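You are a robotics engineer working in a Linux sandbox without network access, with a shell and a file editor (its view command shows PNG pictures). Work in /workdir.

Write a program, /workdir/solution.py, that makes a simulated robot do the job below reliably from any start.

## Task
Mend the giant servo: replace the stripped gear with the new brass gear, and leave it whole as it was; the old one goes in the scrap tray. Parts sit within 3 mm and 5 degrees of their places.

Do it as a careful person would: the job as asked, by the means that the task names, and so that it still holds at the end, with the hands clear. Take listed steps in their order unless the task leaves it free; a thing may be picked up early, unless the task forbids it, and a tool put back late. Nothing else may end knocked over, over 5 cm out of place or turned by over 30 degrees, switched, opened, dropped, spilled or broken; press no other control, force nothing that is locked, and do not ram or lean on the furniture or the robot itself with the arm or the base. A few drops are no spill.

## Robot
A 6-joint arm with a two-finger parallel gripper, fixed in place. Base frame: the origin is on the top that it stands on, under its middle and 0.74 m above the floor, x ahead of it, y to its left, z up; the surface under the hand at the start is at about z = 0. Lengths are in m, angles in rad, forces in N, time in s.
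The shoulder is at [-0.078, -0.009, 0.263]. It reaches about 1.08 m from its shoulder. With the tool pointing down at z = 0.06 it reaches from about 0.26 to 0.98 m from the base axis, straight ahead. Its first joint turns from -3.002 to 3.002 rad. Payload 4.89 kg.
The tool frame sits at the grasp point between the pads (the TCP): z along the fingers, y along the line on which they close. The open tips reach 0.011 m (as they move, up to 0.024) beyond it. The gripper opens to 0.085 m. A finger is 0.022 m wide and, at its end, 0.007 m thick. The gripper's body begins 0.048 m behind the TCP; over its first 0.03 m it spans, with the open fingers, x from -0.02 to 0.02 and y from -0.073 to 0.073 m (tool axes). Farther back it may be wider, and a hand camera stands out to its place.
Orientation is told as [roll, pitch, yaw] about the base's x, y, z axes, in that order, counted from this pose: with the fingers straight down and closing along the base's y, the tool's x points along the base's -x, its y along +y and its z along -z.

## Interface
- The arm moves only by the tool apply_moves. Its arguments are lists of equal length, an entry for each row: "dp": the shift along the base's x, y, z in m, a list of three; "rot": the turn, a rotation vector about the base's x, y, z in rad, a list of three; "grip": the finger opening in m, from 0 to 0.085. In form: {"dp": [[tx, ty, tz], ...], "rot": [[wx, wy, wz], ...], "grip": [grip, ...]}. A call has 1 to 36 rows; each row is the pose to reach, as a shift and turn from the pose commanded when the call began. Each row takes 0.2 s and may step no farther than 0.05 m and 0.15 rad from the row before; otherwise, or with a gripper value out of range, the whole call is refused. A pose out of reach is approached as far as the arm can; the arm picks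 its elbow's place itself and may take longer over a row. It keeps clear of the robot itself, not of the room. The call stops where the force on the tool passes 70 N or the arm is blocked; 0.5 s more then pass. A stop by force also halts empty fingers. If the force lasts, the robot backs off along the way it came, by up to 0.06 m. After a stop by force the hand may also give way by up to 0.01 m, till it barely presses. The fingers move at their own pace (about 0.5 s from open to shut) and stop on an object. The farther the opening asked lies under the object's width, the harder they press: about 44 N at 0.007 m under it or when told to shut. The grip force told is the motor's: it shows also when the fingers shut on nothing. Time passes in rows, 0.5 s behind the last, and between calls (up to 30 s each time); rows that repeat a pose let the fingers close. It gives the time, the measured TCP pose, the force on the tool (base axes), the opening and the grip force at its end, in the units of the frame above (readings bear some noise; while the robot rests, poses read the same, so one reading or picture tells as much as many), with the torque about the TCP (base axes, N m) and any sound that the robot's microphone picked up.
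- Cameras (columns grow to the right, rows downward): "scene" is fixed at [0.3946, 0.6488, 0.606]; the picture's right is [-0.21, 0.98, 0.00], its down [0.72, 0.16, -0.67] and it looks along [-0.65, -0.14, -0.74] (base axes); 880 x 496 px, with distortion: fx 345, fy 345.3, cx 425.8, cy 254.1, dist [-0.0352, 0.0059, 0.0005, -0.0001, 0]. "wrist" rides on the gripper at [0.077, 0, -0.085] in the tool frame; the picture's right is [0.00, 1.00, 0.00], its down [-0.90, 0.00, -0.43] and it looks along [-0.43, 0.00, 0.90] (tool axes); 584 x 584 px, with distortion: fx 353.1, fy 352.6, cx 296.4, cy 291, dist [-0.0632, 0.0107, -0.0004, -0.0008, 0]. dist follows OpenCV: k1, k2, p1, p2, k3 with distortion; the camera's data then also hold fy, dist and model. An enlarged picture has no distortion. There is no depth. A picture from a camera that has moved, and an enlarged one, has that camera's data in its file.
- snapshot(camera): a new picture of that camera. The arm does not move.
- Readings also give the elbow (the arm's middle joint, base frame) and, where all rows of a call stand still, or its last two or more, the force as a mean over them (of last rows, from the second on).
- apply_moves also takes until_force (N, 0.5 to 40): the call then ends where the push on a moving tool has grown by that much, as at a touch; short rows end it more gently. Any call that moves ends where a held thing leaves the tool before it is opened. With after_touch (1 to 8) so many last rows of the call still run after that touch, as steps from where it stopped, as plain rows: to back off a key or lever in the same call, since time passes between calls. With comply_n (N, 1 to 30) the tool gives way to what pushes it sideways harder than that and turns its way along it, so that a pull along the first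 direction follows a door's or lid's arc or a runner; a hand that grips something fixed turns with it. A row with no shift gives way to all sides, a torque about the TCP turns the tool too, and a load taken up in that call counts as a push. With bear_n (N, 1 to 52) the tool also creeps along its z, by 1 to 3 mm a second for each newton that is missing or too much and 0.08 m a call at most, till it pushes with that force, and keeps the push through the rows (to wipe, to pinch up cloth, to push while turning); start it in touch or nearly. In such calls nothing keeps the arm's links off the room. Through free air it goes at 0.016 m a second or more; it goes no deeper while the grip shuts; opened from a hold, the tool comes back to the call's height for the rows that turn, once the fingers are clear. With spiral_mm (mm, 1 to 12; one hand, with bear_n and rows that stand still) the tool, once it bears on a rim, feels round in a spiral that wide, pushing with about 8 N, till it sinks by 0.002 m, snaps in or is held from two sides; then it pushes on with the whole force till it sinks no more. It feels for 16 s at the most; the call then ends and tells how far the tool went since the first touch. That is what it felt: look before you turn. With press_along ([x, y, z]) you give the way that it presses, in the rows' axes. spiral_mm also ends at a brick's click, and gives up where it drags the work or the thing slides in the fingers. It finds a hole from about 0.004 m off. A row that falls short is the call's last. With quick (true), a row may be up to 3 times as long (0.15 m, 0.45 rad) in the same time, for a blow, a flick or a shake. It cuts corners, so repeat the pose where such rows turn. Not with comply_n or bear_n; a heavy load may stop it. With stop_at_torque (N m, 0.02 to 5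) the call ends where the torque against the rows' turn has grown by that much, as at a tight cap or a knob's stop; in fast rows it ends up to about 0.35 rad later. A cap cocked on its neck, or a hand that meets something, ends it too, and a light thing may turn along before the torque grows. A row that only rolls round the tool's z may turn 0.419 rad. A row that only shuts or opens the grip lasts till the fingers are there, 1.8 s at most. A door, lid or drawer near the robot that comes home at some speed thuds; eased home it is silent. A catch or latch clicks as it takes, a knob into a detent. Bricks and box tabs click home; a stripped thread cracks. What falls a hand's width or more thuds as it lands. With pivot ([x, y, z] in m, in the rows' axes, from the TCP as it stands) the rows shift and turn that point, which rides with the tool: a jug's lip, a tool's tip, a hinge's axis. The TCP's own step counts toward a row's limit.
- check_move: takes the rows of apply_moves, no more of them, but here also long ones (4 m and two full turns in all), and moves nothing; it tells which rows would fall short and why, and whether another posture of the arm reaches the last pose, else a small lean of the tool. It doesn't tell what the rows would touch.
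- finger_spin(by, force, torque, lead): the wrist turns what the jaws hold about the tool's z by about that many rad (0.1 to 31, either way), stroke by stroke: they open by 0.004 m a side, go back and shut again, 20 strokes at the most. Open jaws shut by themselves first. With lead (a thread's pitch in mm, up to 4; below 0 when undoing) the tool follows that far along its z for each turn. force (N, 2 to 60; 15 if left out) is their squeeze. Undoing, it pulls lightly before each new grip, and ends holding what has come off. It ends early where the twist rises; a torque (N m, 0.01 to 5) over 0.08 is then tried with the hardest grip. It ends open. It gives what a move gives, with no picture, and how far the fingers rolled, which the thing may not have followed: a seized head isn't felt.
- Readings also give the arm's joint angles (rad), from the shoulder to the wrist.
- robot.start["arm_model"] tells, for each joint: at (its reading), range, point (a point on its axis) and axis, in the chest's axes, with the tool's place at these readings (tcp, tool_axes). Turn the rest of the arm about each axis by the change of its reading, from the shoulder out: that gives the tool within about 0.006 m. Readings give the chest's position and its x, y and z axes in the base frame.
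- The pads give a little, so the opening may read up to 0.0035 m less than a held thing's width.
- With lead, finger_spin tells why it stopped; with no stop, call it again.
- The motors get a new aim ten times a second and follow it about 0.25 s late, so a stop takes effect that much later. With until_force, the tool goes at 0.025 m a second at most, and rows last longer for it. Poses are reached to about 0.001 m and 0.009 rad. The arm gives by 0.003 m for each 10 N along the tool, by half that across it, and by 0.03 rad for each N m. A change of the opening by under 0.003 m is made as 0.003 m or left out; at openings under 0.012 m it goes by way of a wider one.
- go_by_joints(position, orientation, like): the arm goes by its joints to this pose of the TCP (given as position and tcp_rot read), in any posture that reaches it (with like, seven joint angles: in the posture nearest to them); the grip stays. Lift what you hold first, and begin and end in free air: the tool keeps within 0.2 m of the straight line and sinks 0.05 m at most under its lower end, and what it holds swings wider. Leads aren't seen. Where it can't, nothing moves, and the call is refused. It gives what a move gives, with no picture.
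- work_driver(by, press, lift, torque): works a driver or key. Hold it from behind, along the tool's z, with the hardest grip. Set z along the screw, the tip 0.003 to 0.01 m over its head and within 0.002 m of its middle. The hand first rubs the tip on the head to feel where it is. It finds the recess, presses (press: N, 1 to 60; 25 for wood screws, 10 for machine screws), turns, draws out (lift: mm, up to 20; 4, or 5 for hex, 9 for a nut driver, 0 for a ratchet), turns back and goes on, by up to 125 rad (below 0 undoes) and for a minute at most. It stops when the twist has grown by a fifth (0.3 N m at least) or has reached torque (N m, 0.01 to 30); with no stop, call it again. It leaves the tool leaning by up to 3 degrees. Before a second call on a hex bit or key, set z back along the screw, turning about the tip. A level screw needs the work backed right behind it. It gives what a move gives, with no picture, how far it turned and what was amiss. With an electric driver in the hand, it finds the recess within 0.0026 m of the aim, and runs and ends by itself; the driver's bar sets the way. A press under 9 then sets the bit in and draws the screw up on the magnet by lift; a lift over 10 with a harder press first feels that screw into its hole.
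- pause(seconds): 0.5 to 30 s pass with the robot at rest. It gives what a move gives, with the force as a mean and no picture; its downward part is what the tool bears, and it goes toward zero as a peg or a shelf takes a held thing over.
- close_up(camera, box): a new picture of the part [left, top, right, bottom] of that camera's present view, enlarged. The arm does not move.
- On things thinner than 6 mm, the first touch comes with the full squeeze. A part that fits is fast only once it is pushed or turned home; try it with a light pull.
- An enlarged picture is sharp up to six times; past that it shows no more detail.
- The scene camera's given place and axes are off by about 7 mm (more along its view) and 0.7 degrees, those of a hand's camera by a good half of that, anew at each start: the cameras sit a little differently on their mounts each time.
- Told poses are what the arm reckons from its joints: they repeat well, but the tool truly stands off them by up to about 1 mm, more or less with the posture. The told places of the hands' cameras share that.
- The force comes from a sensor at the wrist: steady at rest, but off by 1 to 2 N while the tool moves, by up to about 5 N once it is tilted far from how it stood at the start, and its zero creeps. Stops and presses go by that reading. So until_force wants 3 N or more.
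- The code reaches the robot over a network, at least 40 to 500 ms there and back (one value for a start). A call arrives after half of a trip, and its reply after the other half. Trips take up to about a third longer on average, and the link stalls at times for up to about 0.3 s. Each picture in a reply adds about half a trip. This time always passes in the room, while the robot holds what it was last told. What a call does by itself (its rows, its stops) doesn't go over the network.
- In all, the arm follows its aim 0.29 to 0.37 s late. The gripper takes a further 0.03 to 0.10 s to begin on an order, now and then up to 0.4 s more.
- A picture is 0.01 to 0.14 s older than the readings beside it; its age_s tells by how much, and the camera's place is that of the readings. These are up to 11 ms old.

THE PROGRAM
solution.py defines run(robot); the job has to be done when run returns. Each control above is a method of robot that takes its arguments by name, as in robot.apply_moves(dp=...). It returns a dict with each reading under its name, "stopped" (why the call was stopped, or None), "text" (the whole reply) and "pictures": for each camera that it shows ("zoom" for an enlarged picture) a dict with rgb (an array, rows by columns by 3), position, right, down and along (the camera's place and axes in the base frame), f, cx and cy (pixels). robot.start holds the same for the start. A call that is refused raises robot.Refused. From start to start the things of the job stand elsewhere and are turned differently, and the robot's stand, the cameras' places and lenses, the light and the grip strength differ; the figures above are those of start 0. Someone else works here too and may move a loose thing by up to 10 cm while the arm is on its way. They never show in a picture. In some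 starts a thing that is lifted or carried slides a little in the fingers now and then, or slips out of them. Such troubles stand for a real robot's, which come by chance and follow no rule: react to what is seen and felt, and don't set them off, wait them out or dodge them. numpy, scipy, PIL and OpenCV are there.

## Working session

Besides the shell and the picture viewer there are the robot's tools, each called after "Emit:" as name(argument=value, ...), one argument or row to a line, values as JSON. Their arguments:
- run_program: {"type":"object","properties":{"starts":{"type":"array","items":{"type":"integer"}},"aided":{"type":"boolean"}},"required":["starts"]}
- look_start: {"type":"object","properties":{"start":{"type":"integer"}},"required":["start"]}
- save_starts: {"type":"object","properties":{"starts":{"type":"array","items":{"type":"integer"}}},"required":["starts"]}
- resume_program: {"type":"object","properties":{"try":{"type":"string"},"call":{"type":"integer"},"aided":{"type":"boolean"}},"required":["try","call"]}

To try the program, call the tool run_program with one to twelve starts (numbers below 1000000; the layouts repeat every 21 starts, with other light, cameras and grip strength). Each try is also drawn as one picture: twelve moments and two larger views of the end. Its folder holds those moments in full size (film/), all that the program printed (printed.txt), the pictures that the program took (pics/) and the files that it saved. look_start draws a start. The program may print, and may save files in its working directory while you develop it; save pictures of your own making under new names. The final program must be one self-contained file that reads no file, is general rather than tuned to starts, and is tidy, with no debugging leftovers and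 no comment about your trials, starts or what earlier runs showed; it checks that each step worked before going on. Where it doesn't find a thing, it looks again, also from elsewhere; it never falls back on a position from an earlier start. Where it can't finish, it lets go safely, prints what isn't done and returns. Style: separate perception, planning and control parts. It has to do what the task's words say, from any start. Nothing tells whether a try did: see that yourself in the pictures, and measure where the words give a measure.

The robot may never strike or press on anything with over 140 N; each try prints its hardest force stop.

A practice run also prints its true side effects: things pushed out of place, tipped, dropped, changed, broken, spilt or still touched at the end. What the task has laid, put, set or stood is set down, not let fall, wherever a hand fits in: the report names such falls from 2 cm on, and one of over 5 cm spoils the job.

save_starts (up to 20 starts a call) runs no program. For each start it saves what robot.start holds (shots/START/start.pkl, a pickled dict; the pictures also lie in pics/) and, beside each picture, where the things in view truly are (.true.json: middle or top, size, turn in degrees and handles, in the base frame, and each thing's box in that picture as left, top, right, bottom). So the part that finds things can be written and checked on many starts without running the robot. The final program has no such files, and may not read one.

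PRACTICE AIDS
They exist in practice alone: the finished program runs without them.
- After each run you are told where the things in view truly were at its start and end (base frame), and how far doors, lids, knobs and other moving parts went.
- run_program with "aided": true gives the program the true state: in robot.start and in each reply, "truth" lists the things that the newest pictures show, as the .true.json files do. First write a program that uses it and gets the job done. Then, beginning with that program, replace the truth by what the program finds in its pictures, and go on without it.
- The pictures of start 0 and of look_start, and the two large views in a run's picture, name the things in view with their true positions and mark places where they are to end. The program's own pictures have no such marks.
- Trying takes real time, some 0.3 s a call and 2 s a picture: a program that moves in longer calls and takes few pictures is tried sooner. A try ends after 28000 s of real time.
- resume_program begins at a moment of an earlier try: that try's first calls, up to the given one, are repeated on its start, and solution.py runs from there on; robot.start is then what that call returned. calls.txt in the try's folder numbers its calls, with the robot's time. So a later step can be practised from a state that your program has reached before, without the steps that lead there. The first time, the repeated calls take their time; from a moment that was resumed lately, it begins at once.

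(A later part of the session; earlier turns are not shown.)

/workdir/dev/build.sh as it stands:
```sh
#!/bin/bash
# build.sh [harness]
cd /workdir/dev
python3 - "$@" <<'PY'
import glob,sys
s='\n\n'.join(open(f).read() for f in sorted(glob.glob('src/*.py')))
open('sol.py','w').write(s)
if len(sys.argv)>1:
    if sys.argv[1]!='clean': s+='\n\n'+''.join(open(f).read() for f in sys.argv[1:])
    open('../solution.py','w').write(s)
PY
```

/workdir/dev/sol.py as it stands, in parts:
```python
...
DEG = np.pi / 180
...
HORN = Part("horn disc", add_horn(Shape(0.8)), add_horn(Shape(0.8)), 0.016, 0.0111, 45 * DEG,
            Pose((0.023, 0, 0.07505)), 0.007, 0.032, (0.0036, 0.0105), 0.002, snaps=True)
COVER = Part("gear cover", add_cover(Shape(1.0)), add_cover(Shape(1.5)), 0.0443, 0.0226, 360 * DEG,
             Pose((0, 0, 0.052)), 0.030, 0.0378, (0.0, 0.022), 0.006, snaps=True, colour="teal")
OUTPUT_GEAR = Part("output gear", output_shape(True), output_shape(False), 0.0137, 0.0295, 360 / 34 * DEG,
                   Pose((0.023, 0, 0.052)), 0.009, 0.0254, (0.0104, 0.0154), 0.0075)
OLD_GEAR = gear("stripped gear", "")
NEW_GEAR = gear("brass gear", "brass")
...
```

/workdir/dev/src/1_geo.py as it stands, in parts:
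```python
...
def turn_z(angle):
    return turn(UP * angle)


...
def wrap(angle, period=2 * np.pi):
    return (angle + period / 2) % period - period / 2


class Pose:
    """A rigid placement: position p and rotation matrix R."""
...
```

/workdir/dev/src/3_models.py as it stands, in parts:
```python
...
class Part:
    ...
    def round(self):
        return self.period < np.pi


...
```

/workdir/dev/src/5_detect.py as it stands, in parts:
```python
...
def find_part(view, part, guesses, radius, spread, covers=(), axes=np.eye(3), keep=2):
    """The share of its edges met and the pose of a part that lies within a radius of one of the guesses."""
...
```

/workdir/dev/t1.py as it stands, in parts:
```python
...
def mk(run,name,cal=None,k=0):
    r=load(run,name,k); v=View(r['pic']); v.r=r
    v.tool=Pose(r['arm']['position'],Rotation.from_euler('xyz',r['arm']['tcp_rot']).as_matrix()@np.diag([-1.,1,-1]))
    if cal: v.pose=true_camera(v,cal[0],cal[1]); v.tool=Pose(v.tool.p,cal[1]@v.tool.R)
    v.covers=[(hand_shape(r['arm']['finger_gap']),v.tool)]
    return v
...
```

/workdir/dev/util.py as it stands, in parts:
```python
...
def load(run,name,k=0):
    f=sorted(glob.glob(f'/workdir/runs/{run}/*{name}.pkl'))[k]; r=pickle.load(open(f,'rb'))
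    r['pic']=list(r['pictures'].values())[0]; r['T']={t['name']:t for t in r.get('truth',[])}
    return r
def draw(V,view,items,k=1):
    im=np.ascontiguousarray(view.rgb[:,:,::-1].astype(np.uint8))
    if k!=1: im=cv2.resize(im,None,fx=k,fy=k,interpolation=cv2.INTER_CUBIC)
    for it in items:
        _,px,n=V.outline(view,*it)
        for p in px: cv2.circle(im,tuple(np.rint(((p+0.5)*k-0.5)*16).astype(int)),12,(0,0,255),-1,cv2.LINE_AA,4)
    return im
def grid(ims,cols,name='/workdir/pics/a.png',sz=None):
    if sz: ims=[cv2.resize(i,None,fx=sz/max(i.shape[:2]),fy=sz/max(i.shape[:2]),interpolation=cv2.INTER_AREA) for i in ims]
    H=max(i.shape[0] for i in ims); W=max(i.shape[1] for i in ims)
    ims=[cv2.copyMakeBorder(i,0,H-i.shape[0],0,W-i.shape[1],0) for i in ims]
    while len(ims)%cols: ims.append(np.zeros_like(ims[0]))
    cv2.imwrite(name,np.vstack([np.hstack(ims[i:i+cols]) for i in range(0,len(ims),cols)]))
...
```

```bash
cd /workdir/dev; cat util.py t1.py lib0.py e5.py
```

```text
import pickle,glob,sys,os
sys.path.insert(0,'/workdir/dev')
import numpy as np, cv2
np.set_printoptions(precision=3,suppress=True,linewidth=170)
def load(run,name,k=0):
    f=sorted(glob.glob(f'/workdir/runs/{run}/*{name}.pkl'))[k]; r=pickle.load(open(f,'rb'))
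    r['pic']=list(r['pictures'].values())[0]; r['T']={t['name']:t for t in r.get('truth',[])}
    return r
def draw(V,view,items,k=1):
    im=np.ascontiguousarray(view.rgb[:,:,::-1].astype(np.uint8))
    if k!=1: im=cv2.resize(im,None,fx=k,fy=k,interpolation=cv2.INTER_CUBIC)
    for it in items:
        _,px,n=V.outline(view,*it)
        for p in px: cv2.circle(im,tuple(np.rint(((p+0.5)*k-0.5)*16).astype(int)),12,(0,0,255),-1,cv2.LINE_AA,4)
    return im
def grid(ims,cols,name='/workdir/pics/a.png',sz=None):
    if sz: ims=[cv2.resize(i,None,fx=sz/max(i.shape[:2]),fy=sz/max(i.shape[:2]),interpolation=cv2.INTER_AREA) for i in ims]
    H=max(i.shape[0] for i in ims); W=max(i.shape[1] for i in ims)
    ims=[cv2.copyMakeBorder(i,0,H-i.shape[0],0,W-i.shape[1],0) for i in ims]
    while len(ims)%cols: ims.append(np.zeros_like(ims[0]))
    cv2.imwrite(name,np.vstack([np.hstack(ims[i:i+cols]) for i in range(0,len(ims),cols)]))
def gadjust(V,scene,spread,reaches,blur=1.2):
    from scipy.spatial import cKDTree
    spread=np.asarray(spread,float); x=np.zeros(len(spread))
    for reach in reaches:
        found=[]
        for view,cam,shape,pose,covers in scene(x*spread):
            view.pose=cam
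            pts,px,n=V.outline(view,shape,pose,covers)
            d,i=cKDTree(shape.points).query(pts); k=d<1e-9; px,n,i=px[k],n[k],i[k]
            off,cl=V.find_edges(view,px,n,reach,blur)
            found.append((i,px+off[:,None]*n,n,cl,len(shape.points)))
        def misses(x):
            out=[]
            for (view,cam,shape,pose,_),(i,g,n,_,N) in zip(scene(x*spread),found):
                assert N==len(shape.points)
                out.append(((view.project(pose(shape.points[i]),cam)-g)*n).sum(1))
            return out
        cl=np.concatenate([f[3] for f in found]); r0=np.concatenate(misses(x))
        J=np.array([np.concatenate(misses(x+1e-6*e))-r0 for e in np.eye(len(x))]).T*1e6
        st=np.zeros(len(x))
        for _ in range(8):
            w=0.25*cl/(1+((r0+J@st)/max(0.4*reach,1.0))**2)**2
            H=J.T*w@J+np.eye(len(x)); st=-np.linalg.solve(H,J.T@(w*r0)+x)
        x=x+st
    r=r0+J@st
    return x*spread,np.sqrt(np.diag(np.linalg.inv(H)))*spread,float(np.mean(cl*np.exp(-(r/1.6)**4))),float(np.sqrt(np.sum(w*r*r)/np.sum(w)))
def cview(V,run,name,k=0):
    C,d,P=pickle.load(open('/workdir/dev/cal.pkl','rb'))[run]
    r=load(run,name,k); v=V.View(r['pic']); tcp=np.array(r['arm']['position']); D=V.turn([d[0],d[1],0]); t=v.told@C
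    v.pose=V.Pose(tcp+D@(t.p-tcp),D@t.R); v.r=r
    v.tool=V.Pose(tcp,D@V.Rotation.from_euler('xyz',r['arm']['tcp_rot']).as_matrix()@np.diag([-1.,1,-1]))
    return v,P
from util import *
import sol as V, time
from sol import *
runs=['008_start5','008_start1','008_start2','008_start6','008_start9','008_start13']
def mk(run,name,cal=None,k=0):
    r=load(run,name,k); v=View(r['pic']); v.r=r
    v.tool=Pose(r['arm']['position'],Rotation.from_euler('xyz',r['arm']['tcp_rot']).as_matrix()@np.diag([-1.,1,-1]))
    if cal: v.pose=true_camera(v,cal[0],cal[1]); v.tool=Pose(v.tool.p,cal[1]@v.tool.R)
    v.covers=[(hand_shape(r['arm']['finger_gap']),v.tool)]
    return v
if __name__=='__main__':
  CAL={}; ims=[]
  for run in runs:
    t0=time.time(); v=mk(run,'overz'); t=v.r['T']['gear cover']
    res=[find_servo(v,m) for a,m in blobs(colour_mask(v.rgb,'teal'),30)[:3]]
    met,P=max(res,key=lambda a:a[0]); t1=time.time()
    print(run,[round(r[0],2) for r in res],(P.p-t['centre']+[0,0,0.063])*1e3,round(P.yaw/DEG-t['yaw'],1),round(t1-t0,1))
    cal=calibrate([mk(run,n) for n in ['cal0','cal1','cal2','cal3']],P); CAL[run]=cal; P=cal[2]
    print('   ',cal[0].p*1e3,(P.p-t['centre']+[0,0,0.063])*1e3,round(cal[3],2),round(time.time()-t1,1))
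    v=mk(run,'01_over',cal); met,T=find_tray(v,P.p[2],[(WHOLE_SERVO,P)]); t=v.r['T']['scrap tray']
    print('    tray',round(met,2),(T.p-t.get('centre',t.get('top')))*1e3,wrap(T.yaw/DEG-t['yaw'],180))
    M=TableMap(P); M.update(v,[(WHOLE_SERVO,P),(TRAY,T)])
    o=sample(v.rgb,v.project(M.points))[:,:,::-1].astype(np.uint8).copy(); o[M.unknown]=o[M.unknown]*0.6+(0,0,100); o[M.explained]=o[M.explained]*0.6+(100,0,0); ims.append(o)
    print('    ',[(round(a*1e4,1),P.inverse()(m)[:2].round(3).tolist()) for a,m in M.things()[:5]])
  pickle.dump(CAL,open('cal2.pkl','wb')); grid(ims,3)
import numpy as np, cv2, pickle
from scipy.spatial.transform import Rotation as Rot
R0=np.diag([-1.,1,-1])
def Rt(rpy): return Rot.from_euler('xyz',rpy).as_matrix()@R0
class Arm:
    def __init__(s,robot):
        s.r=robot; s.last=robot.start; s.grip=min(0.085,float(robot.start['finger_gap'])); s.sync(); s.n=0
    def sync(s):
        s.p=np.array(s.last['position'],float); s.R=Rt(s.last['tcp_rot'])
    def log(s,tag=''):
        l=s.last
        print(tag,'t',l['time_s'],'p',l['position'],'rot',l['tcp_rot'],'F',l['force'],'T',l['torque'],'gap',l['finger_gap'],l['grip_force'],'stop',(l['stopped'] or '')[:40],[x for x in l['text'].split('\n')[13:] if not x.startswith('stopped')])
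    def go(s,p=None,yaw=None,R=None,grip=None,step=0.04,rstep=0.14,hold=0,tag='',**kw):
        p=s.p.copy() if p is None else np.array(p,float)
        if yaw is not None: R=Rt([0,0,yaw])
        if R is None: R=s.R
        if grip is not None: s.grip=grip
        w=Rot.from_matrix(R@s.R.T).as_rotvec(); d=p-s.p
        n=int(max(1,np.ceil(np.linalg.norm(d)/step),np.ceil(np.linalg.norm(w)/rstep)))
        fr=[(i+1)/n for i in range(n)]+[1]*hold
        f0=0
        while fr:
            c,fr=fr[:36],fr[36:]
            s.last=s.r.apply_moves(dp=[(d*(f-f0)).tolist() for f in c],rot=[(w*(f-f0)).tolist() for f in c],grip=[s.grip]*len(c),**kw)
            f0=c[-1]
            if s.last['stopped']: break
        if s.last['stopped'] or 'bear_n' in kw or 'comply_n' in kw: s.sync()
        else: s.p=p; s.R=R
        s.log(tag)
        return s.last
    def zoom(s,pt,half,name=None):
        Rm=Rt(s.last['tcp_rot']); q=Rm.T@(np.array(pt)-np.array(s.last['position']))-np.array([0.077,0,-0.085])
        x=q[1]; y=q@[-0.9026,0,-0.4305]; z=q@[-0.4305,0,0.9026]
        u=296+353*x/z; v=291+353*y/z; h=max(49,353*half/z)
        b=[int(max(0,u-h)),int(max(0,v-h)),int(min(583,u+h)),int(min(583,v+h))]
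        r=s.r.close_up(camera='wrist',box=b)
        if name: s.save(name,r)
        return r
    def save(s,name,r):
        pickle.dump(r,open(name+'.pkl','wb'))
        for c,p in r['pictures'].items(): cv2.imwrite(f'{name}_{c}.png',p['rgb'][:,:,::-1])
def truth(r): return {t['name']:t for t in r.get('truth',[])}
def tr(r,*names):
    for n,t in truth(r).items():
        if any(k in n for k in names): print('   ',n,t['centre'],t['yaw'],t['tilt'],t['foot_top_z'])
def run(robot):
    a=Arm(robot); a.log=lambda tag='': None
    T={}
    def upd(r):
        for t in r.get('truth',[]):
            if 'centre' not in t and t['name'] in T and 'centre' in T[t['name']]: t=dict(T[t['name']],centre=[t['top'][0],t['top'][1],t['top'][2]+0.007],yaw=t['yaw'])
            if 'centre' not in t: t=dict(t,centre=[t['top'][0],t['top'][1],t['top'][2]+0.007])
            o=T.get(t['name'])
            if o and t['name']!=held[0] and t['name']!='rover wheel' and t['name']!='rover motor' and np.linalg.norm(np.array(o['centre'])-t['centre'])>0.003: print('MOVED',r['time_s'],t['name'],o['centre'],o['yaw'],'->',t['centre'],t['yaw'],t.get('tilt'),'tcp',r['position'])
            T[t['name']]=t
    held=[None]; cnt=[0]; rel=[None]
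    upd(robot.start)
    c=np.array(T['gear cover']['centre']); yaw=np.radians(T['gear cover']['yaw']); z0=T['gear cover']['foot_top_z'][0]-0.052
    ex=np.array([np.cos(yaw),np.sin(yaw),0]); ey=np.array([-ex[1],ex[0],0]); ez=np.array([0,0,1.])
    S=lambda x,y,z: np.array([c[0],c[1],z0])+x*ex+y*ey+z*ez
    loc=lambda p: np.array([(np.array(p)-c)@ex,(np.array(p)-c)@ey])
    class Lost(Exception): pass
    def go(*x,**k):
        r=a.go(*x,**k); upd(r)
        for l in r['text'].split('\n'):
            if l.startswith('heard') or (l.startswith('stopped') and 'as was asked' not in l): print('  ',r['time_s'],l)
        if held[0] and rel[0] is not None:
            t=T[held[0]]; d=Rt(r['tcp_rot']).T@(np.array(t['centre'])-r['position'])
            if np.abs(d-rel[0][0]).max()>0.0014 or abs(t['tilt']-rel[0][1])>1: print('SLID',r['time_s'],held[0],np.round(rel[0][0]*1e3,1),np.round(d*1e3,1),'tilt',t['tilt'],'yaw',t['yaw'],'gap',r['finger_gap'],'tcp',r['position'],t['centre']); rel[0]=(d,t['tilt'])
            if r['finger_gap']<0.004 or np.linalg.norm(d)>0.05:
                upd(robot.pause(seconds=2)); shot('lost'); print('LOST',T[held[0]]); raise Lost()
        return r
    def shot(name,pt=None,half=None):
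        cnt[0]+=1
        r=robot.snapshot(camera='wrist') if pt is None else a.zoom(pt,half)
        r=dict(r); r['arm']={k:v for k,v in a.last.items() if k not in('pictures','text')}
        pickle.dump(r,open(f'{cnt[0]:02d}_{name}.pkl','wb')); upd(r)
    def over(p,y,grip=None,z=0.135): 
        go([a.p[0],a.p[1],max(a.p[2],z0+z)]); go([p[0],p[1],z0+z],yaw=y,grip=grip)
    def pick(name,tip,width,half,y=None):
        for k in range(3):
            t=T[name]; p=np.array(t['centre']); yy=yaw if y is None else y()
            over(p,yy,width+0.016)
            go([p[0],p[1],t['foot_top_z'][1]+0.024+0.02])
            shot('pre_'+name.replace(' ','_'),p,half)
            if np.linalg.norm(T[name]['centre']-p)>0.002: continue
            go([p[0],p[1],t['foot_top_z'][0]+tip+0.024],until_force=4)
            r=go(grip=max(0,width-0.012))
            if abs(r['finger_gap']-width)<0.002: break
            print('MISSED',name,r['finger_gap']); go(grip=width+0.016)
        held[0]=name; t=T[name]; rel[0]=(Rt(r['tcp_rot']).T@(np.array(t['centre'])-r['position']),t['tilt'])
        go(a.p+[0,0,0.008],step=0.002); go([a.p[0],a.p[1],z0+0.135]); shot('held_'+name.replace(' ','_'),a.p-[0,0,0.018],half)
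        return tip+0.024
    def release(width):
        rel[0]=None; go(grip=width+0.016); held[0]=None
    def put(p,h,width):
        over(p,yaw); go([p[0],p[1],p[2]+h+0.008]); go([p[0],p[1],p[2]+h-0.003],until_force=3,step=0.002); release(width)
    def insert(name,x,z,h,width,rise,push,half):
        p=S(x,0,z); over(p,yaw); go(p+[0,0,h+rise]); shot('ins_'+name.replace(' ','_'),a.p-[0,0,0.03],half)
        d=S(x,0,0)-T[name]['centre']; d[2]=0
        if np.linalg.norm(d)>0.0012: p=p+d; go(a.p+d)
        r=go(p+[0,0,h-0.003],until_force=4,step=0.002)
        if push: r=go(a.p-[0,0,0.014],until_force=push,step=0.002); go(p+[0,0,h])
        print('  ins',name,round(r['position'][2]-p[2]-h,4),r['force'])
        release(width); go(a.p+[0,0,0.035]); shot('done_'+name.replace(' ','_'),S(x,0,0.065),half)
    go([a.p[0],a.p[1],max(a.p[2],z0+0.38)])
    go(S(-0.02,0,0.38),yaw=yaw); shot('over'); shot('overz',S(0.03,0,0),0.22)
    go(S(0,0,0.16)); shot('cal0',S(0,0,0.05),0.075); shot('fing',a.p-[0,0,0.02],0.06)
    go(S(0,0,0.15),yaw=yaw-1.2); shot('cal1',S(0,0,0.05),0.075)
    go(S(0,0,0.15),yaw=yaw+1.2); shot('cal2',S(0,0,0.05),0.075)
    go(S(-0.02,0,0.15),R=Rt([0,0.4,yaw])); shot('cal3',S(0,0,0.05),0.075)
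    go(S(0,0,0.15),yaw=yaw)
    spots=[(-0.11,0.0),(-0.12,-0.08),(-0.02,-0.11),(-0.12,0.07),(-0.17,-0.03),(0.06,-0.12),(-0.19,0.05),(-0.2,-0.1),(-0.25,0)]
    def spot(r):
        for s in spots:
            if np.linalg.norm(loc(T['new brass gear']['centre'])-s)>r+0.035 and np.linalg.norm(loc(T['scrap tray']['centre'])-s)>r+0.08:
                spots.remove(s); return S(s[0],s[1],0)
    def gy():
        l=loc(T['new brass gear']['centre'])
        return yaw if abs(l[1])>0.075 or abs(l[0])>0.08 else yaw-np.sign(l[1])*np.pi/2
    def scrap(h):
        over(T['scrap tray']['centre'],yaw); shot('tray',T['scrap tray']['centre'],0.08)
        put(np.array(T['scrap tray']['centre'])-[0,0,0.007],h,0.0097)
    steps=[lambda: put(spot(0.02),pick('horn disc',0.003,0.032,0.03),0.032),
      lambda: put(spot(0.04),pick('gear cover',0.007,0.038,0.06),0.038),
      lambda: put(spot(0.02),pick('output gear',0.011,0.0254,0.028),0.0254),
      lambda: scrap(pick('stripped gear',0.006,0.0097,0.025)),
      lambda: insert('new brass gear',0.005,0.056,pick('new brass gear',0.006,0.0097,0.025,gy),0.0097,0.02,0,0.035),
      lambda: insert('output gear',0.023,0.052,pick('output gear',0.011,0.0254,0.028),0.0254,0.02,0,0.035),
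      lambda: insert('gear cover',0,0.052,pick('gear cover',0.007,0.038,0.06),0.038,0.036,30,0.065),
      lambda: insert('horn disc',0.023,0.075,pick('horn disc',0.003,0.032,0.03),0.032,0.015,20,0.04)]
    for f in steps:
        for k in range(4):
            try: f(); break
            except Lost:
                n=held[0]; held[0]=None; rel[0]=None
                go([a.p[0],a.p[1],z0+0.2],grip=0.085); shot('lostwide'); shot('lostzoom',T[n]['centre'],0.04)
                if T[n]['tilt']>5: print('END tilted',T[n]); return
    print('END',[(n,T[n]['centre'],T[n]['yaw'],T[n]['tilt']) for n in T if 'gear' in n or 'horn' in n])
```

View /workdir/start0/pics/000_scene.png

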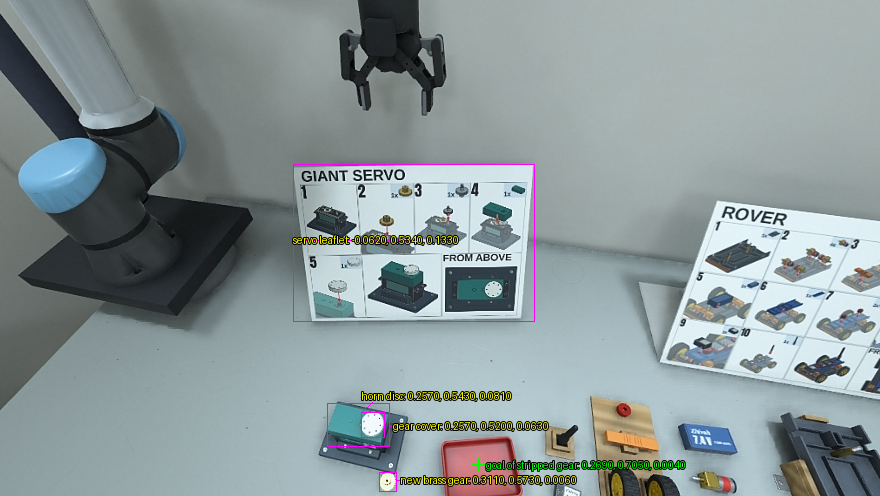

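```bash
cd /workdir/dev; ls ../runs/008_start5 ../runs/008_start13; python3 - <<'E'
from util import *
r=load('008_start5','pre_horn_disc')
for t in r['truth']: print(t)
s=pickle.load(open('../shots/0/start.pkl','rb'))
print(s['arm_model']); print(s.keys())
E
```

```text
../runs/008_start13:
01_over.pkl
02_overz.pkl
03_cal0.pkl
04_fing.pkl
05_cal1.pkl
06_cal2.pkl
07_cal3.pkl
08_pre_horn_disc.pkl
09_held_horn_disc.pkl
10_pre_gear_cover.pkl
11_held_gear_cover.pkl
12_pre_output_gear.pkl
13_held_output_gear.pkl
14_pre_stripped_gear.pkl
15_held_stripped_gear.pkl
16_tray.pkl
calls.txt
film
film.png
pics
printed.txt
solution.py

../runs/008_start5:
01_over.pkl
02_overz.pkl
03_cal0.pkl
04_fing.pkl
05_cal1.pkl
06_cal2.pkl
07_cal3.pkl
08_pre_horn_disc.pkl
09_held_horn_disc.pkl
10_pre_gear_cover.pkl
11_held_gear_cover.pkl
12_pre_output_gear.pkl
13_held_output_gear.pkl
14_pre_stripped_gear.pkl
15_held_stripped_gear.pkl
16_tray.pkl
17_pre_new_brass_gear.pkl
18_held_new_brass_gear.pkl
19_ins_new_brass_gear.pkl
20_done_new_brass_gear.pkl
21_pre_output_gear.pkl
22_held_output_gear.pkl
23_ins_output_gear.pkl
24_done_output_gear.pkl
25_pre_gear_cover.pkl
26_held_gear_cover.pkl
27_ins_gear_cover.pkl
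28_done_gear_cover.pkl
29_pre_horn_disc.pkl
30_held_horn_disc.pkl
31_ins_horn_disc.pkl
32_done_horn_disc.pkl
calls.txt
film
film.png
pics
printed.txt
solution.py
{'name': 'new brass gear', 'centre': [0.593, -0.29, 0.006], 'size': [0.023, 0.023, 0.012], 'yaw': -19.0, 'tilt': 0, 'foot_top_z': [0.0, 0.013]}
{'name': 'gear cover', 'centre': [0.52, -0.157, 0.063], 'size': [0.08, 0.038, 0.022], 'yaw': 0.0, 'tilt': 0, 'foot_top_z': [0.052, 0.074]}
{'name': 'horn disc', 'centre': [0.543, -0.157, 0.081], 'size': [0.032, 0.032, 0.011], 'yaw': 0.0, 'tilt': 0, 'foot_top_z': [0.075, 0.086]}
{'name': 'scrap tray', 'top': [0.634, -0.17, 0.004], 'size': [0.1, 0.07], 'yaw': -98.0}
{'name': 'scrap tray', 'centre': [0.634, -0.17, 0.011], 'size': [0.11, 0.08, 0.022], 'yaw': -98.0, 'tilt': 0, 'foot_top_z': [0.0, 0.022]}
{'name': 'servo leaflet', 'centre': [0.587, 0.074, 0.133], 'size': [0.42, 0.193, 0.265], 'yaw': 0.0, 'tilt': 0, 'foot_top_z': [0.0, 0.265]}
{'name': 'rover aerial', 'centre': [0.827, -0.105, 0.044], 'size': [0.013, 0.013, 0.08], 'yaw': 0.0, 'tilt': 0, 'foot_top_z': [0.004, 0.084]}
{'name': 'aerial block', 'centre': [0.827, -0.105, 0.007], 'size': [0.044, 0.044, 0.014], 'yaw': 0.0, 'tilt': 0, 'foot_top_z': [0.0, 0.014]}
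{'name': 'rover receiver', 'centre': [0.833, -0.177, 0.008], 'size': [0.034, 0.022, 0.015], 'yaw': -10.0, 'tilt': 0, 'foot_top_z': [0.0, 0.015]}
{'name': 'rover wheel', 'centre': [0.905, -0.16, 0.032], 'size': [0.055, 0.055, 0.02], 'yaw': -157.0, 'tilt': 90, 'foot_top_z': [0.005, 0.06]}
{'name': 'motor clamp', 'centre': [0.931, -0.088, 0.017], 'size': [0.076, 0.016, 0.021], 'yaw': 0.0, 'tilt': 0, 'foot_top_z': [0.006, 0.027]}
{'name': 'wheel rack', 'centre': [0.931, -0.106, 0.009], 'size': [0.096, 0.172, 0.018], 'yaw': 0.0, 'tilt': 0, 'foot_top_z': [0.0, 0.018]}
{'name': 'thumb nut', 'centre': [0.931, -0.038, 0.012], 'size': [0.02, 0.02, 0.013], 'yaw': 0.0, 'tilt': 0, 'foot_top_z': [0.005, 0.018]}
{'name': 'rover wheel', 'centre': [0.957, -0.16, 0.032], 'size': [0.055, 0.055, 0.02], 'yaw': -157.0, 'tilt': 90, 'foot_top_z': [0.005, 0.06]}
{'at': [1.63537, 0.05917, 0.0, 1.69262, 1.75249, 1.56521, 1.63729], 'range': [[-2.96706, 2.96706], [-1.65806, 1.95477], [0.0, 0.0], [0.03491, 2.86234], [-1.15192, 4.76475], [-2.96706, 2.96706], [-3.05433, 3.05433]], 'point': [[0.06, 0.0, 0.0], [-0.0777, -0.0089, 0.0], [-0.0777, -0.0089, 0.0], [0.0514, 0.0246, 0.4243], [0.0265, 0.4094, 0.3537], [-0.1002, 0.4012, 0.3537], [-0.1072, 0.5011, 0.2538]], 'axis': [[0.0, 0.0, 1.0], [-0.9979, -0.0645, 0.0], [0.0, 0.0, 0.0], [-0.9979, -0.0645, 0.0], [0.9979, 0.0645, 0.0], [0.0645, -0.9979, -0.0007], [-0.0056, 0.0003, -1.0]], 'slides': [False, False, False, False, False, False, False], 'tcp': [-0.108, 0.5011, 0.1118], 'tool_axes': [[-1.0, 0.002, 0.0056], [0.002, 1.0, 0.0003], [-0.0056, 0.0003, -1.0]]}
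dict_keys(['stopped', 'text', 'time_s', 'position', 'tcp_rot', 'force', 'torque', 'finger_gap', 'grip_force', 'joint angles', 'elbow', 'chest position', 'chest axes', 'pictures', 'arm_model'])
```

```bash
cd /workdir/dev; ./build.sh; cat > t2.py <<'E'
from t1 import *
CAL=pickle.load(open('cal2.pkl','rb'))
P={'horn_disc':HORN,'gear_cover':COVER,'output_gear':OUTPUT_GEAR,'stripped_gear':OLD_GEAR,'new_brass_gear':NEW_GEAR}
rng=np.random.default_rng(0)
ims=[]
for run in sys.argv[1:]:
    run='008_start'+run
    cal=CAL[run]; S=cal[2]
    t0=load(run,'overz')['T']['gear cover']; off=S.p-t0['centre']+[0,0,0.063]
    for f in sorted(glob.glob(f'../runs/{run}/*.pkl')):
        n=os.path.basename(f)[:-4]; kind=n.split('_')[1]
        if kind not in('pre','done','held','ins'): continue
        name=n.split('_',2)[2]; part=P[name]; v=mk(run,n,cal)
        t=v.r['T'].get(name.replace('_',' '))
        if t is None: print(n,'no truth'); continue
        true=Pose(np.array([*t['centre'][:2],t['foot_top_z'][0]])+off,turn_z(t['yaw']*DEG))
        t1=time.time()
        if kind in('pre','done'):
            g=Pose(true.p+np.r_[rng.normal(size=2)*0.003,0],turn_z(S.yaw if not part.round else 0))
            met,p=find_part(v,part,[g],0.012,(0.003,0.003,0.0005,1e-4,1e-4,0.1))
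        else:
            g=Pose(true.p+v.tool.R@(rng.normal(size=3)*[0.001,0,0.001]),turn_z(S.yaw if not part.round else 0))
            met,p=find_part(v,part,[g],0.004,(0.003,0.0005,0.003,0.02,0.1,0.1),axes=v.tool.R)
        print(n.ljust(26),'met %.2f'%met,(S.R.T@(p.p-true.p)*1e3).round(1),'yaw %.1f'%wrap(p.yaw/DEG-t['yaw'],part.period/DEG),'tilt %.1f'%(p.tilt/DEG),t['tilt'],'%.1fs'%(time.time()-t1))
        ims.append(draw(V,v,[(part.shape,p)]))
grid(ims[:12],4,sz=400); grid(ims[12:24],4,'/workdir/pics/b.png',sz=400)
E
python3 t2.py 5 1 6
```

```text
08_pre_horn_disc           met 0.81 [ 0. -0. -0.] yaw -0.6 tilt 0.0 0 0.1s
09_held_horn_disc          met 0.73 [ 0.1 -0.2 -0.5] yaw -0.5 tilt 0.2 0 0.1s
10_pre_gear_cover          met 0.82 [-0.1  0.2 -0.1] yaw 0.0 tilt 0.0 0 0.1s
11_held_gear_cover         met 0.83 [0.  0.3 0.2] yaw -0.0 tilt 0.1 0 0.1s
12_pre_output_gear         met 0.77 [-0.  -0.1  0. ] yaw 0.0 tilt 0.0 0 0.5s
13_held_output_gear        met 0.49 [ 0.5  0.3 -0.8] yaw 0.0 tilt 0.4 0 0.4s
14_pre_stripped_gear       met 0.66 [0.  0.1 0.1] yaw 0.0 tilt 0.0 0 0.4s
15_held_stripped_gear      met 0.51 [ 0.2 -0.2 -1. ] yaw 2.4 tilt 0.6 0 0.3s
17_pre_new_brass_gear      met 0.90 [ 0.   0.1 -0.3] yaw -0.2 tilt 0.0 0 0.4s
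18_held_new_brass_gear     met 0.83 [ 0.4  0.1 -1.1] yaw -0.3 tilt 0.2 0 0.4s
19_ins_new_brass_gear      met 0.80 [ 0.4  0.1 -1.3] yaw -0.5 tilt 0.4 0 0.3s
20_done_new_brass_gear     met 0.86 [0.2 0.2 0.8] yaw 0.5 tilt 0.0 0 0.5s
21_pre_output_gear         met 0.79 [-0.4 -0.4 -0.3] yaw 0.0 tilt 0.0 0 0.5s
22_held_output_gear        met 0.61 [ 0.2  0.4 -0.3] yaw 0.0 tilt 0.1 0 0.4s
23_ins_output_gear         met 0.60 [ 0.  -0.4 -0.5] yaw 0.1 tilt 0.1 0 0.6s
24_done_output_gear        met 0.72 [-0.2 -0.4 -0. ] yaw 0.0 tilt 0.0 0 0.6s
25_pre_gear_cover          met 0.86 [-0.3  0.4 -0.2] yaw 0.0 tilt 0.0 0 0.1s
26_held_gear_cover         met 0.86 [ 0.1  0.1 -0.6] yaw 0.1 tilt 0.3 0 0.1s
27_ins_gear_cover          met 0.82 [-0.7  0.  -0.2] yaw 0.0 tilt 0.1 0 0.1s
28_done_gear_cover         met 0.78 [-0.2  0.1  0. ] yaw 0.0 tilt 0.0 0 0.1s
29_pre_horn_disc           met 0.81 [ 0.1  0.3 -0.4] yaw -0.6 tilt 0.0 0 0.1s
30_held_horn_disc          met 0.73 [ 0.4  0.3 -0. ] yaw -1.0 tilt 1.0 1 0.1s
31_ins_horn_disc           met 0.84 [ 0.  -0.4 -0.3] yaw -0.1 tilt 1.2 1 0.1s
32_done_horn_disc          met 0.89 [-0.4  0.2 -0.1] yaw 0.1 tilt 0.0 0 0.2s
08_pre_horn_disc           met 0.80 [ 0.1 -0.1  0.1] yaw 0.5 tilt 0.0 0 0.1s
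09_held_horn_disc          met 0.68 [-0.3 -0.5 -0.5] yaw -0.7 tilt 0.6 0 0.1s
10_pre_gear_cover          met 0.80 [0.2 0.  0.2] yaw -0.1 tilt 0.0 0 0.1s
11_held_gear_cover         met 0.83 [-0.2  0.2  0. ] yaw -0.2 tilt 0.0 0 0.1s
12_pre_output_gear         met 0.15 [-4.1 -0.2 -0.2] yaw 3.7 tilt 0.0 0 0.5s
13_held_output_gear        met 0.63 [ 0.  -0.4 -0.2] yaw 0.1 tilt 0.2 0 0.4s
14_pre_stripped_gear       met 0.67 [0.3 0.2 0.2] yaw -0.1 tilt 0.0 0 0.4s
15_held_stripped_gear      met 0.65 [ 0.8 -0.4 -0.8] yaw -0.8 tilt 0.4 0 0.3s
17_pre_new_brass_gear      met 0.86 [-0.2 -0.9 -0.4] yaw 0.2 tilt 0.0 0 0.4s
18_held_new_brass_gear     met 0.77 [-0.8 -1.  -0.3] yaw -0.5 tilt 0.4 0 0.4s
19_ins_new_brass_gear      met 0.80 [ 0.8 -0.1 -0.5] yaw -0.7 tilt 0.1 0 0.3s
20_done_new_brass_gear     met 0.85 [ 0.1 -0.1  0.6] yaw -0.3 tilt 0.0 0 0.5s
21_pre_output_gear         met 0.11 [-6.5 -0.6 -0. ] yaw 3.9 tilt 0.0 0 0.5s
22_held_output_gear        met 0.58 [ 0.1 -0.5 -0.1] yaw -0.4 tilt 0.1 0 0.5s
23_ins_output_gear         met 0.56 [ 0.3 -0.3 -0.3] yaw -0.3 tilt 0.3 0 0.4s
24_done_output_gear        met 0.70 [-0.1 -0.   0.1] yaw -0.4 tilt 0.0 0 0.7s
25_pre_gear_cover          met 0.88 [ 0.1 -0.2  0.1] yaw -0.2 tilt 0.0 0 0.1s
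26_held_gear_cover         met 0.88 [ 0.  -0.2 -0.1] yaw -0.2 tilt 0.2 0 0.1s
27_ins_gear_cover          met 0.82 [-0.3  0.2  0. ] yaw -0.2 tilt 0.3 0 0.1s
28_done_gear_cover         met 0.81 [-0.  -0.1  0. ] yaw -0.2 tilt 0.0 0 0.1s
29_pre_horn_disc           met 0.81 [-0.1  0.2 -0. ] yaw 0.4 tilt 0.0 0 0.1s
30_held_horn_disc          met 0.70 [-0.  -0.9  0.5] yaw 0.4 tilt 2.6 3 0.1s
31_ins_horn_disc           met 0.79 [-0.3 -0.9  0.4] yaw 0.3 tilt 2.4 3 0.2s
32_done_horn_disc          met 0.86 [ 0.1  0.1 -0. ] yaw 0.6 tilt 0.0 0 0.2s
08_pre_horn_disc           met 0.86 [ 0.2  0.2 -0.3] yaw -0.5 tilt 0.0 0 0.1s
09_held_horn_disc          met 0.74 [ 0.4 -0.1  0.1] yaw -0.4 tilt 0.2 0 0.2s
10_pre_gear_cover          met 0.84 [-0.1 -0.1 -0.2] yaw -0.1 tilt 0.0 0 0.1s
11_held_gear_cover         met 0.80 [-0.6  0.2  0.3] yaw -0.0 tilt 0.3 0 0.1s
12_pre_output_gear         met 0.75 [ 0.3  0.  -0.2] yaw 0.2 tilt 0.0 0 0.5s
13_held_output_gear        met 0.47 [ 0.7  0.4 -1.1] yaw 0.2 tilt 0.3 0 0.4s
14_pre_stripped_gear       met 0.67 [ 0.3 -0.1 -0. ] yaw -0.0 tilt 0.0 0 0.4s
15_held_stripped_gear      met 0.57 [ 0.4 -0.3 -0.2] yaw -0.7 tilt 0.6 0 0.3s
17_pre_new_brass_gear      met 0.88 [-0.1 -0.4 -0.3] yaw 0.5 tilt 0.0 0 0.4s
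18_held_new_brass_gear     met 0.76 [ 0.2  0.4 -0.9] yaw -0.0 tilt 0.9 1 0.3s
19_ins_new_brass_gear      met 0.77 [ 0.3  0.3 -0.9] yaw 0.0 tilt 0.8 1 0.4s
20_done_new_brass_gear     met 0.82 [-0.1  0.3  0.5] yaw -0.0 tilt 0.0 0 0.5s
21_pre_output_gear         met 0.18 [-1.   0.3  0.1] yaw -3.3 tilt 0.0 0 0.4s
22_held_output_gear        met 0.61 [ 0.2  0.  -0. ] yaw 0.2 tilt 0.0 0 0.4s
23_ins_output_gear         met 0.62 [ 0.   0.  -0.2] yaw 0.3 tilt 0.1 0 0.6s
24_done_output_gear        met 0.73 [-0.1  0.3  0.2] yaw 0.3 tilt 0.0 0 0.6s
25_pre_gear_cover          met 0.89 [-0.3  0.5 -0.3] yaw -0.0 tilt 0.0 0 0.1s
26_held_gear_cover         met 0.83 [-0.1 -0.4  0.1] yaw -0.1 tilt 0.1 0 0.1s
27_ins_gear_cover          met 0.79 [-0.4 -0.2  0. ] yaw -0.1 tilt 0.3 0 0.1s
28_done_gear_cover         met 0.83 [-0.2 -0.2 -0.2] yaw -0.1 tilt 0.0 0 0.1s
29_pre_horn_disc           met 0.85 [ 0.4 -0.2 -0.2] yaw 0.5 tilt 0.0 0 0.1s
30_held_horn_disc          met 0.72 [ 0.7  0.2 -0.3] yaw 0.0 tilt 1.5 2 0.2s
31_ins_horn_disc           met 0.79 [0.1 0.2 0.6] yaw -0.1 tilt 1.8 2 0.1s
32_done_horn_disc          met 0.94 [ 0.4  0.  -0.1] yaw -0.4 tilt 0.0 0 0.1s
```

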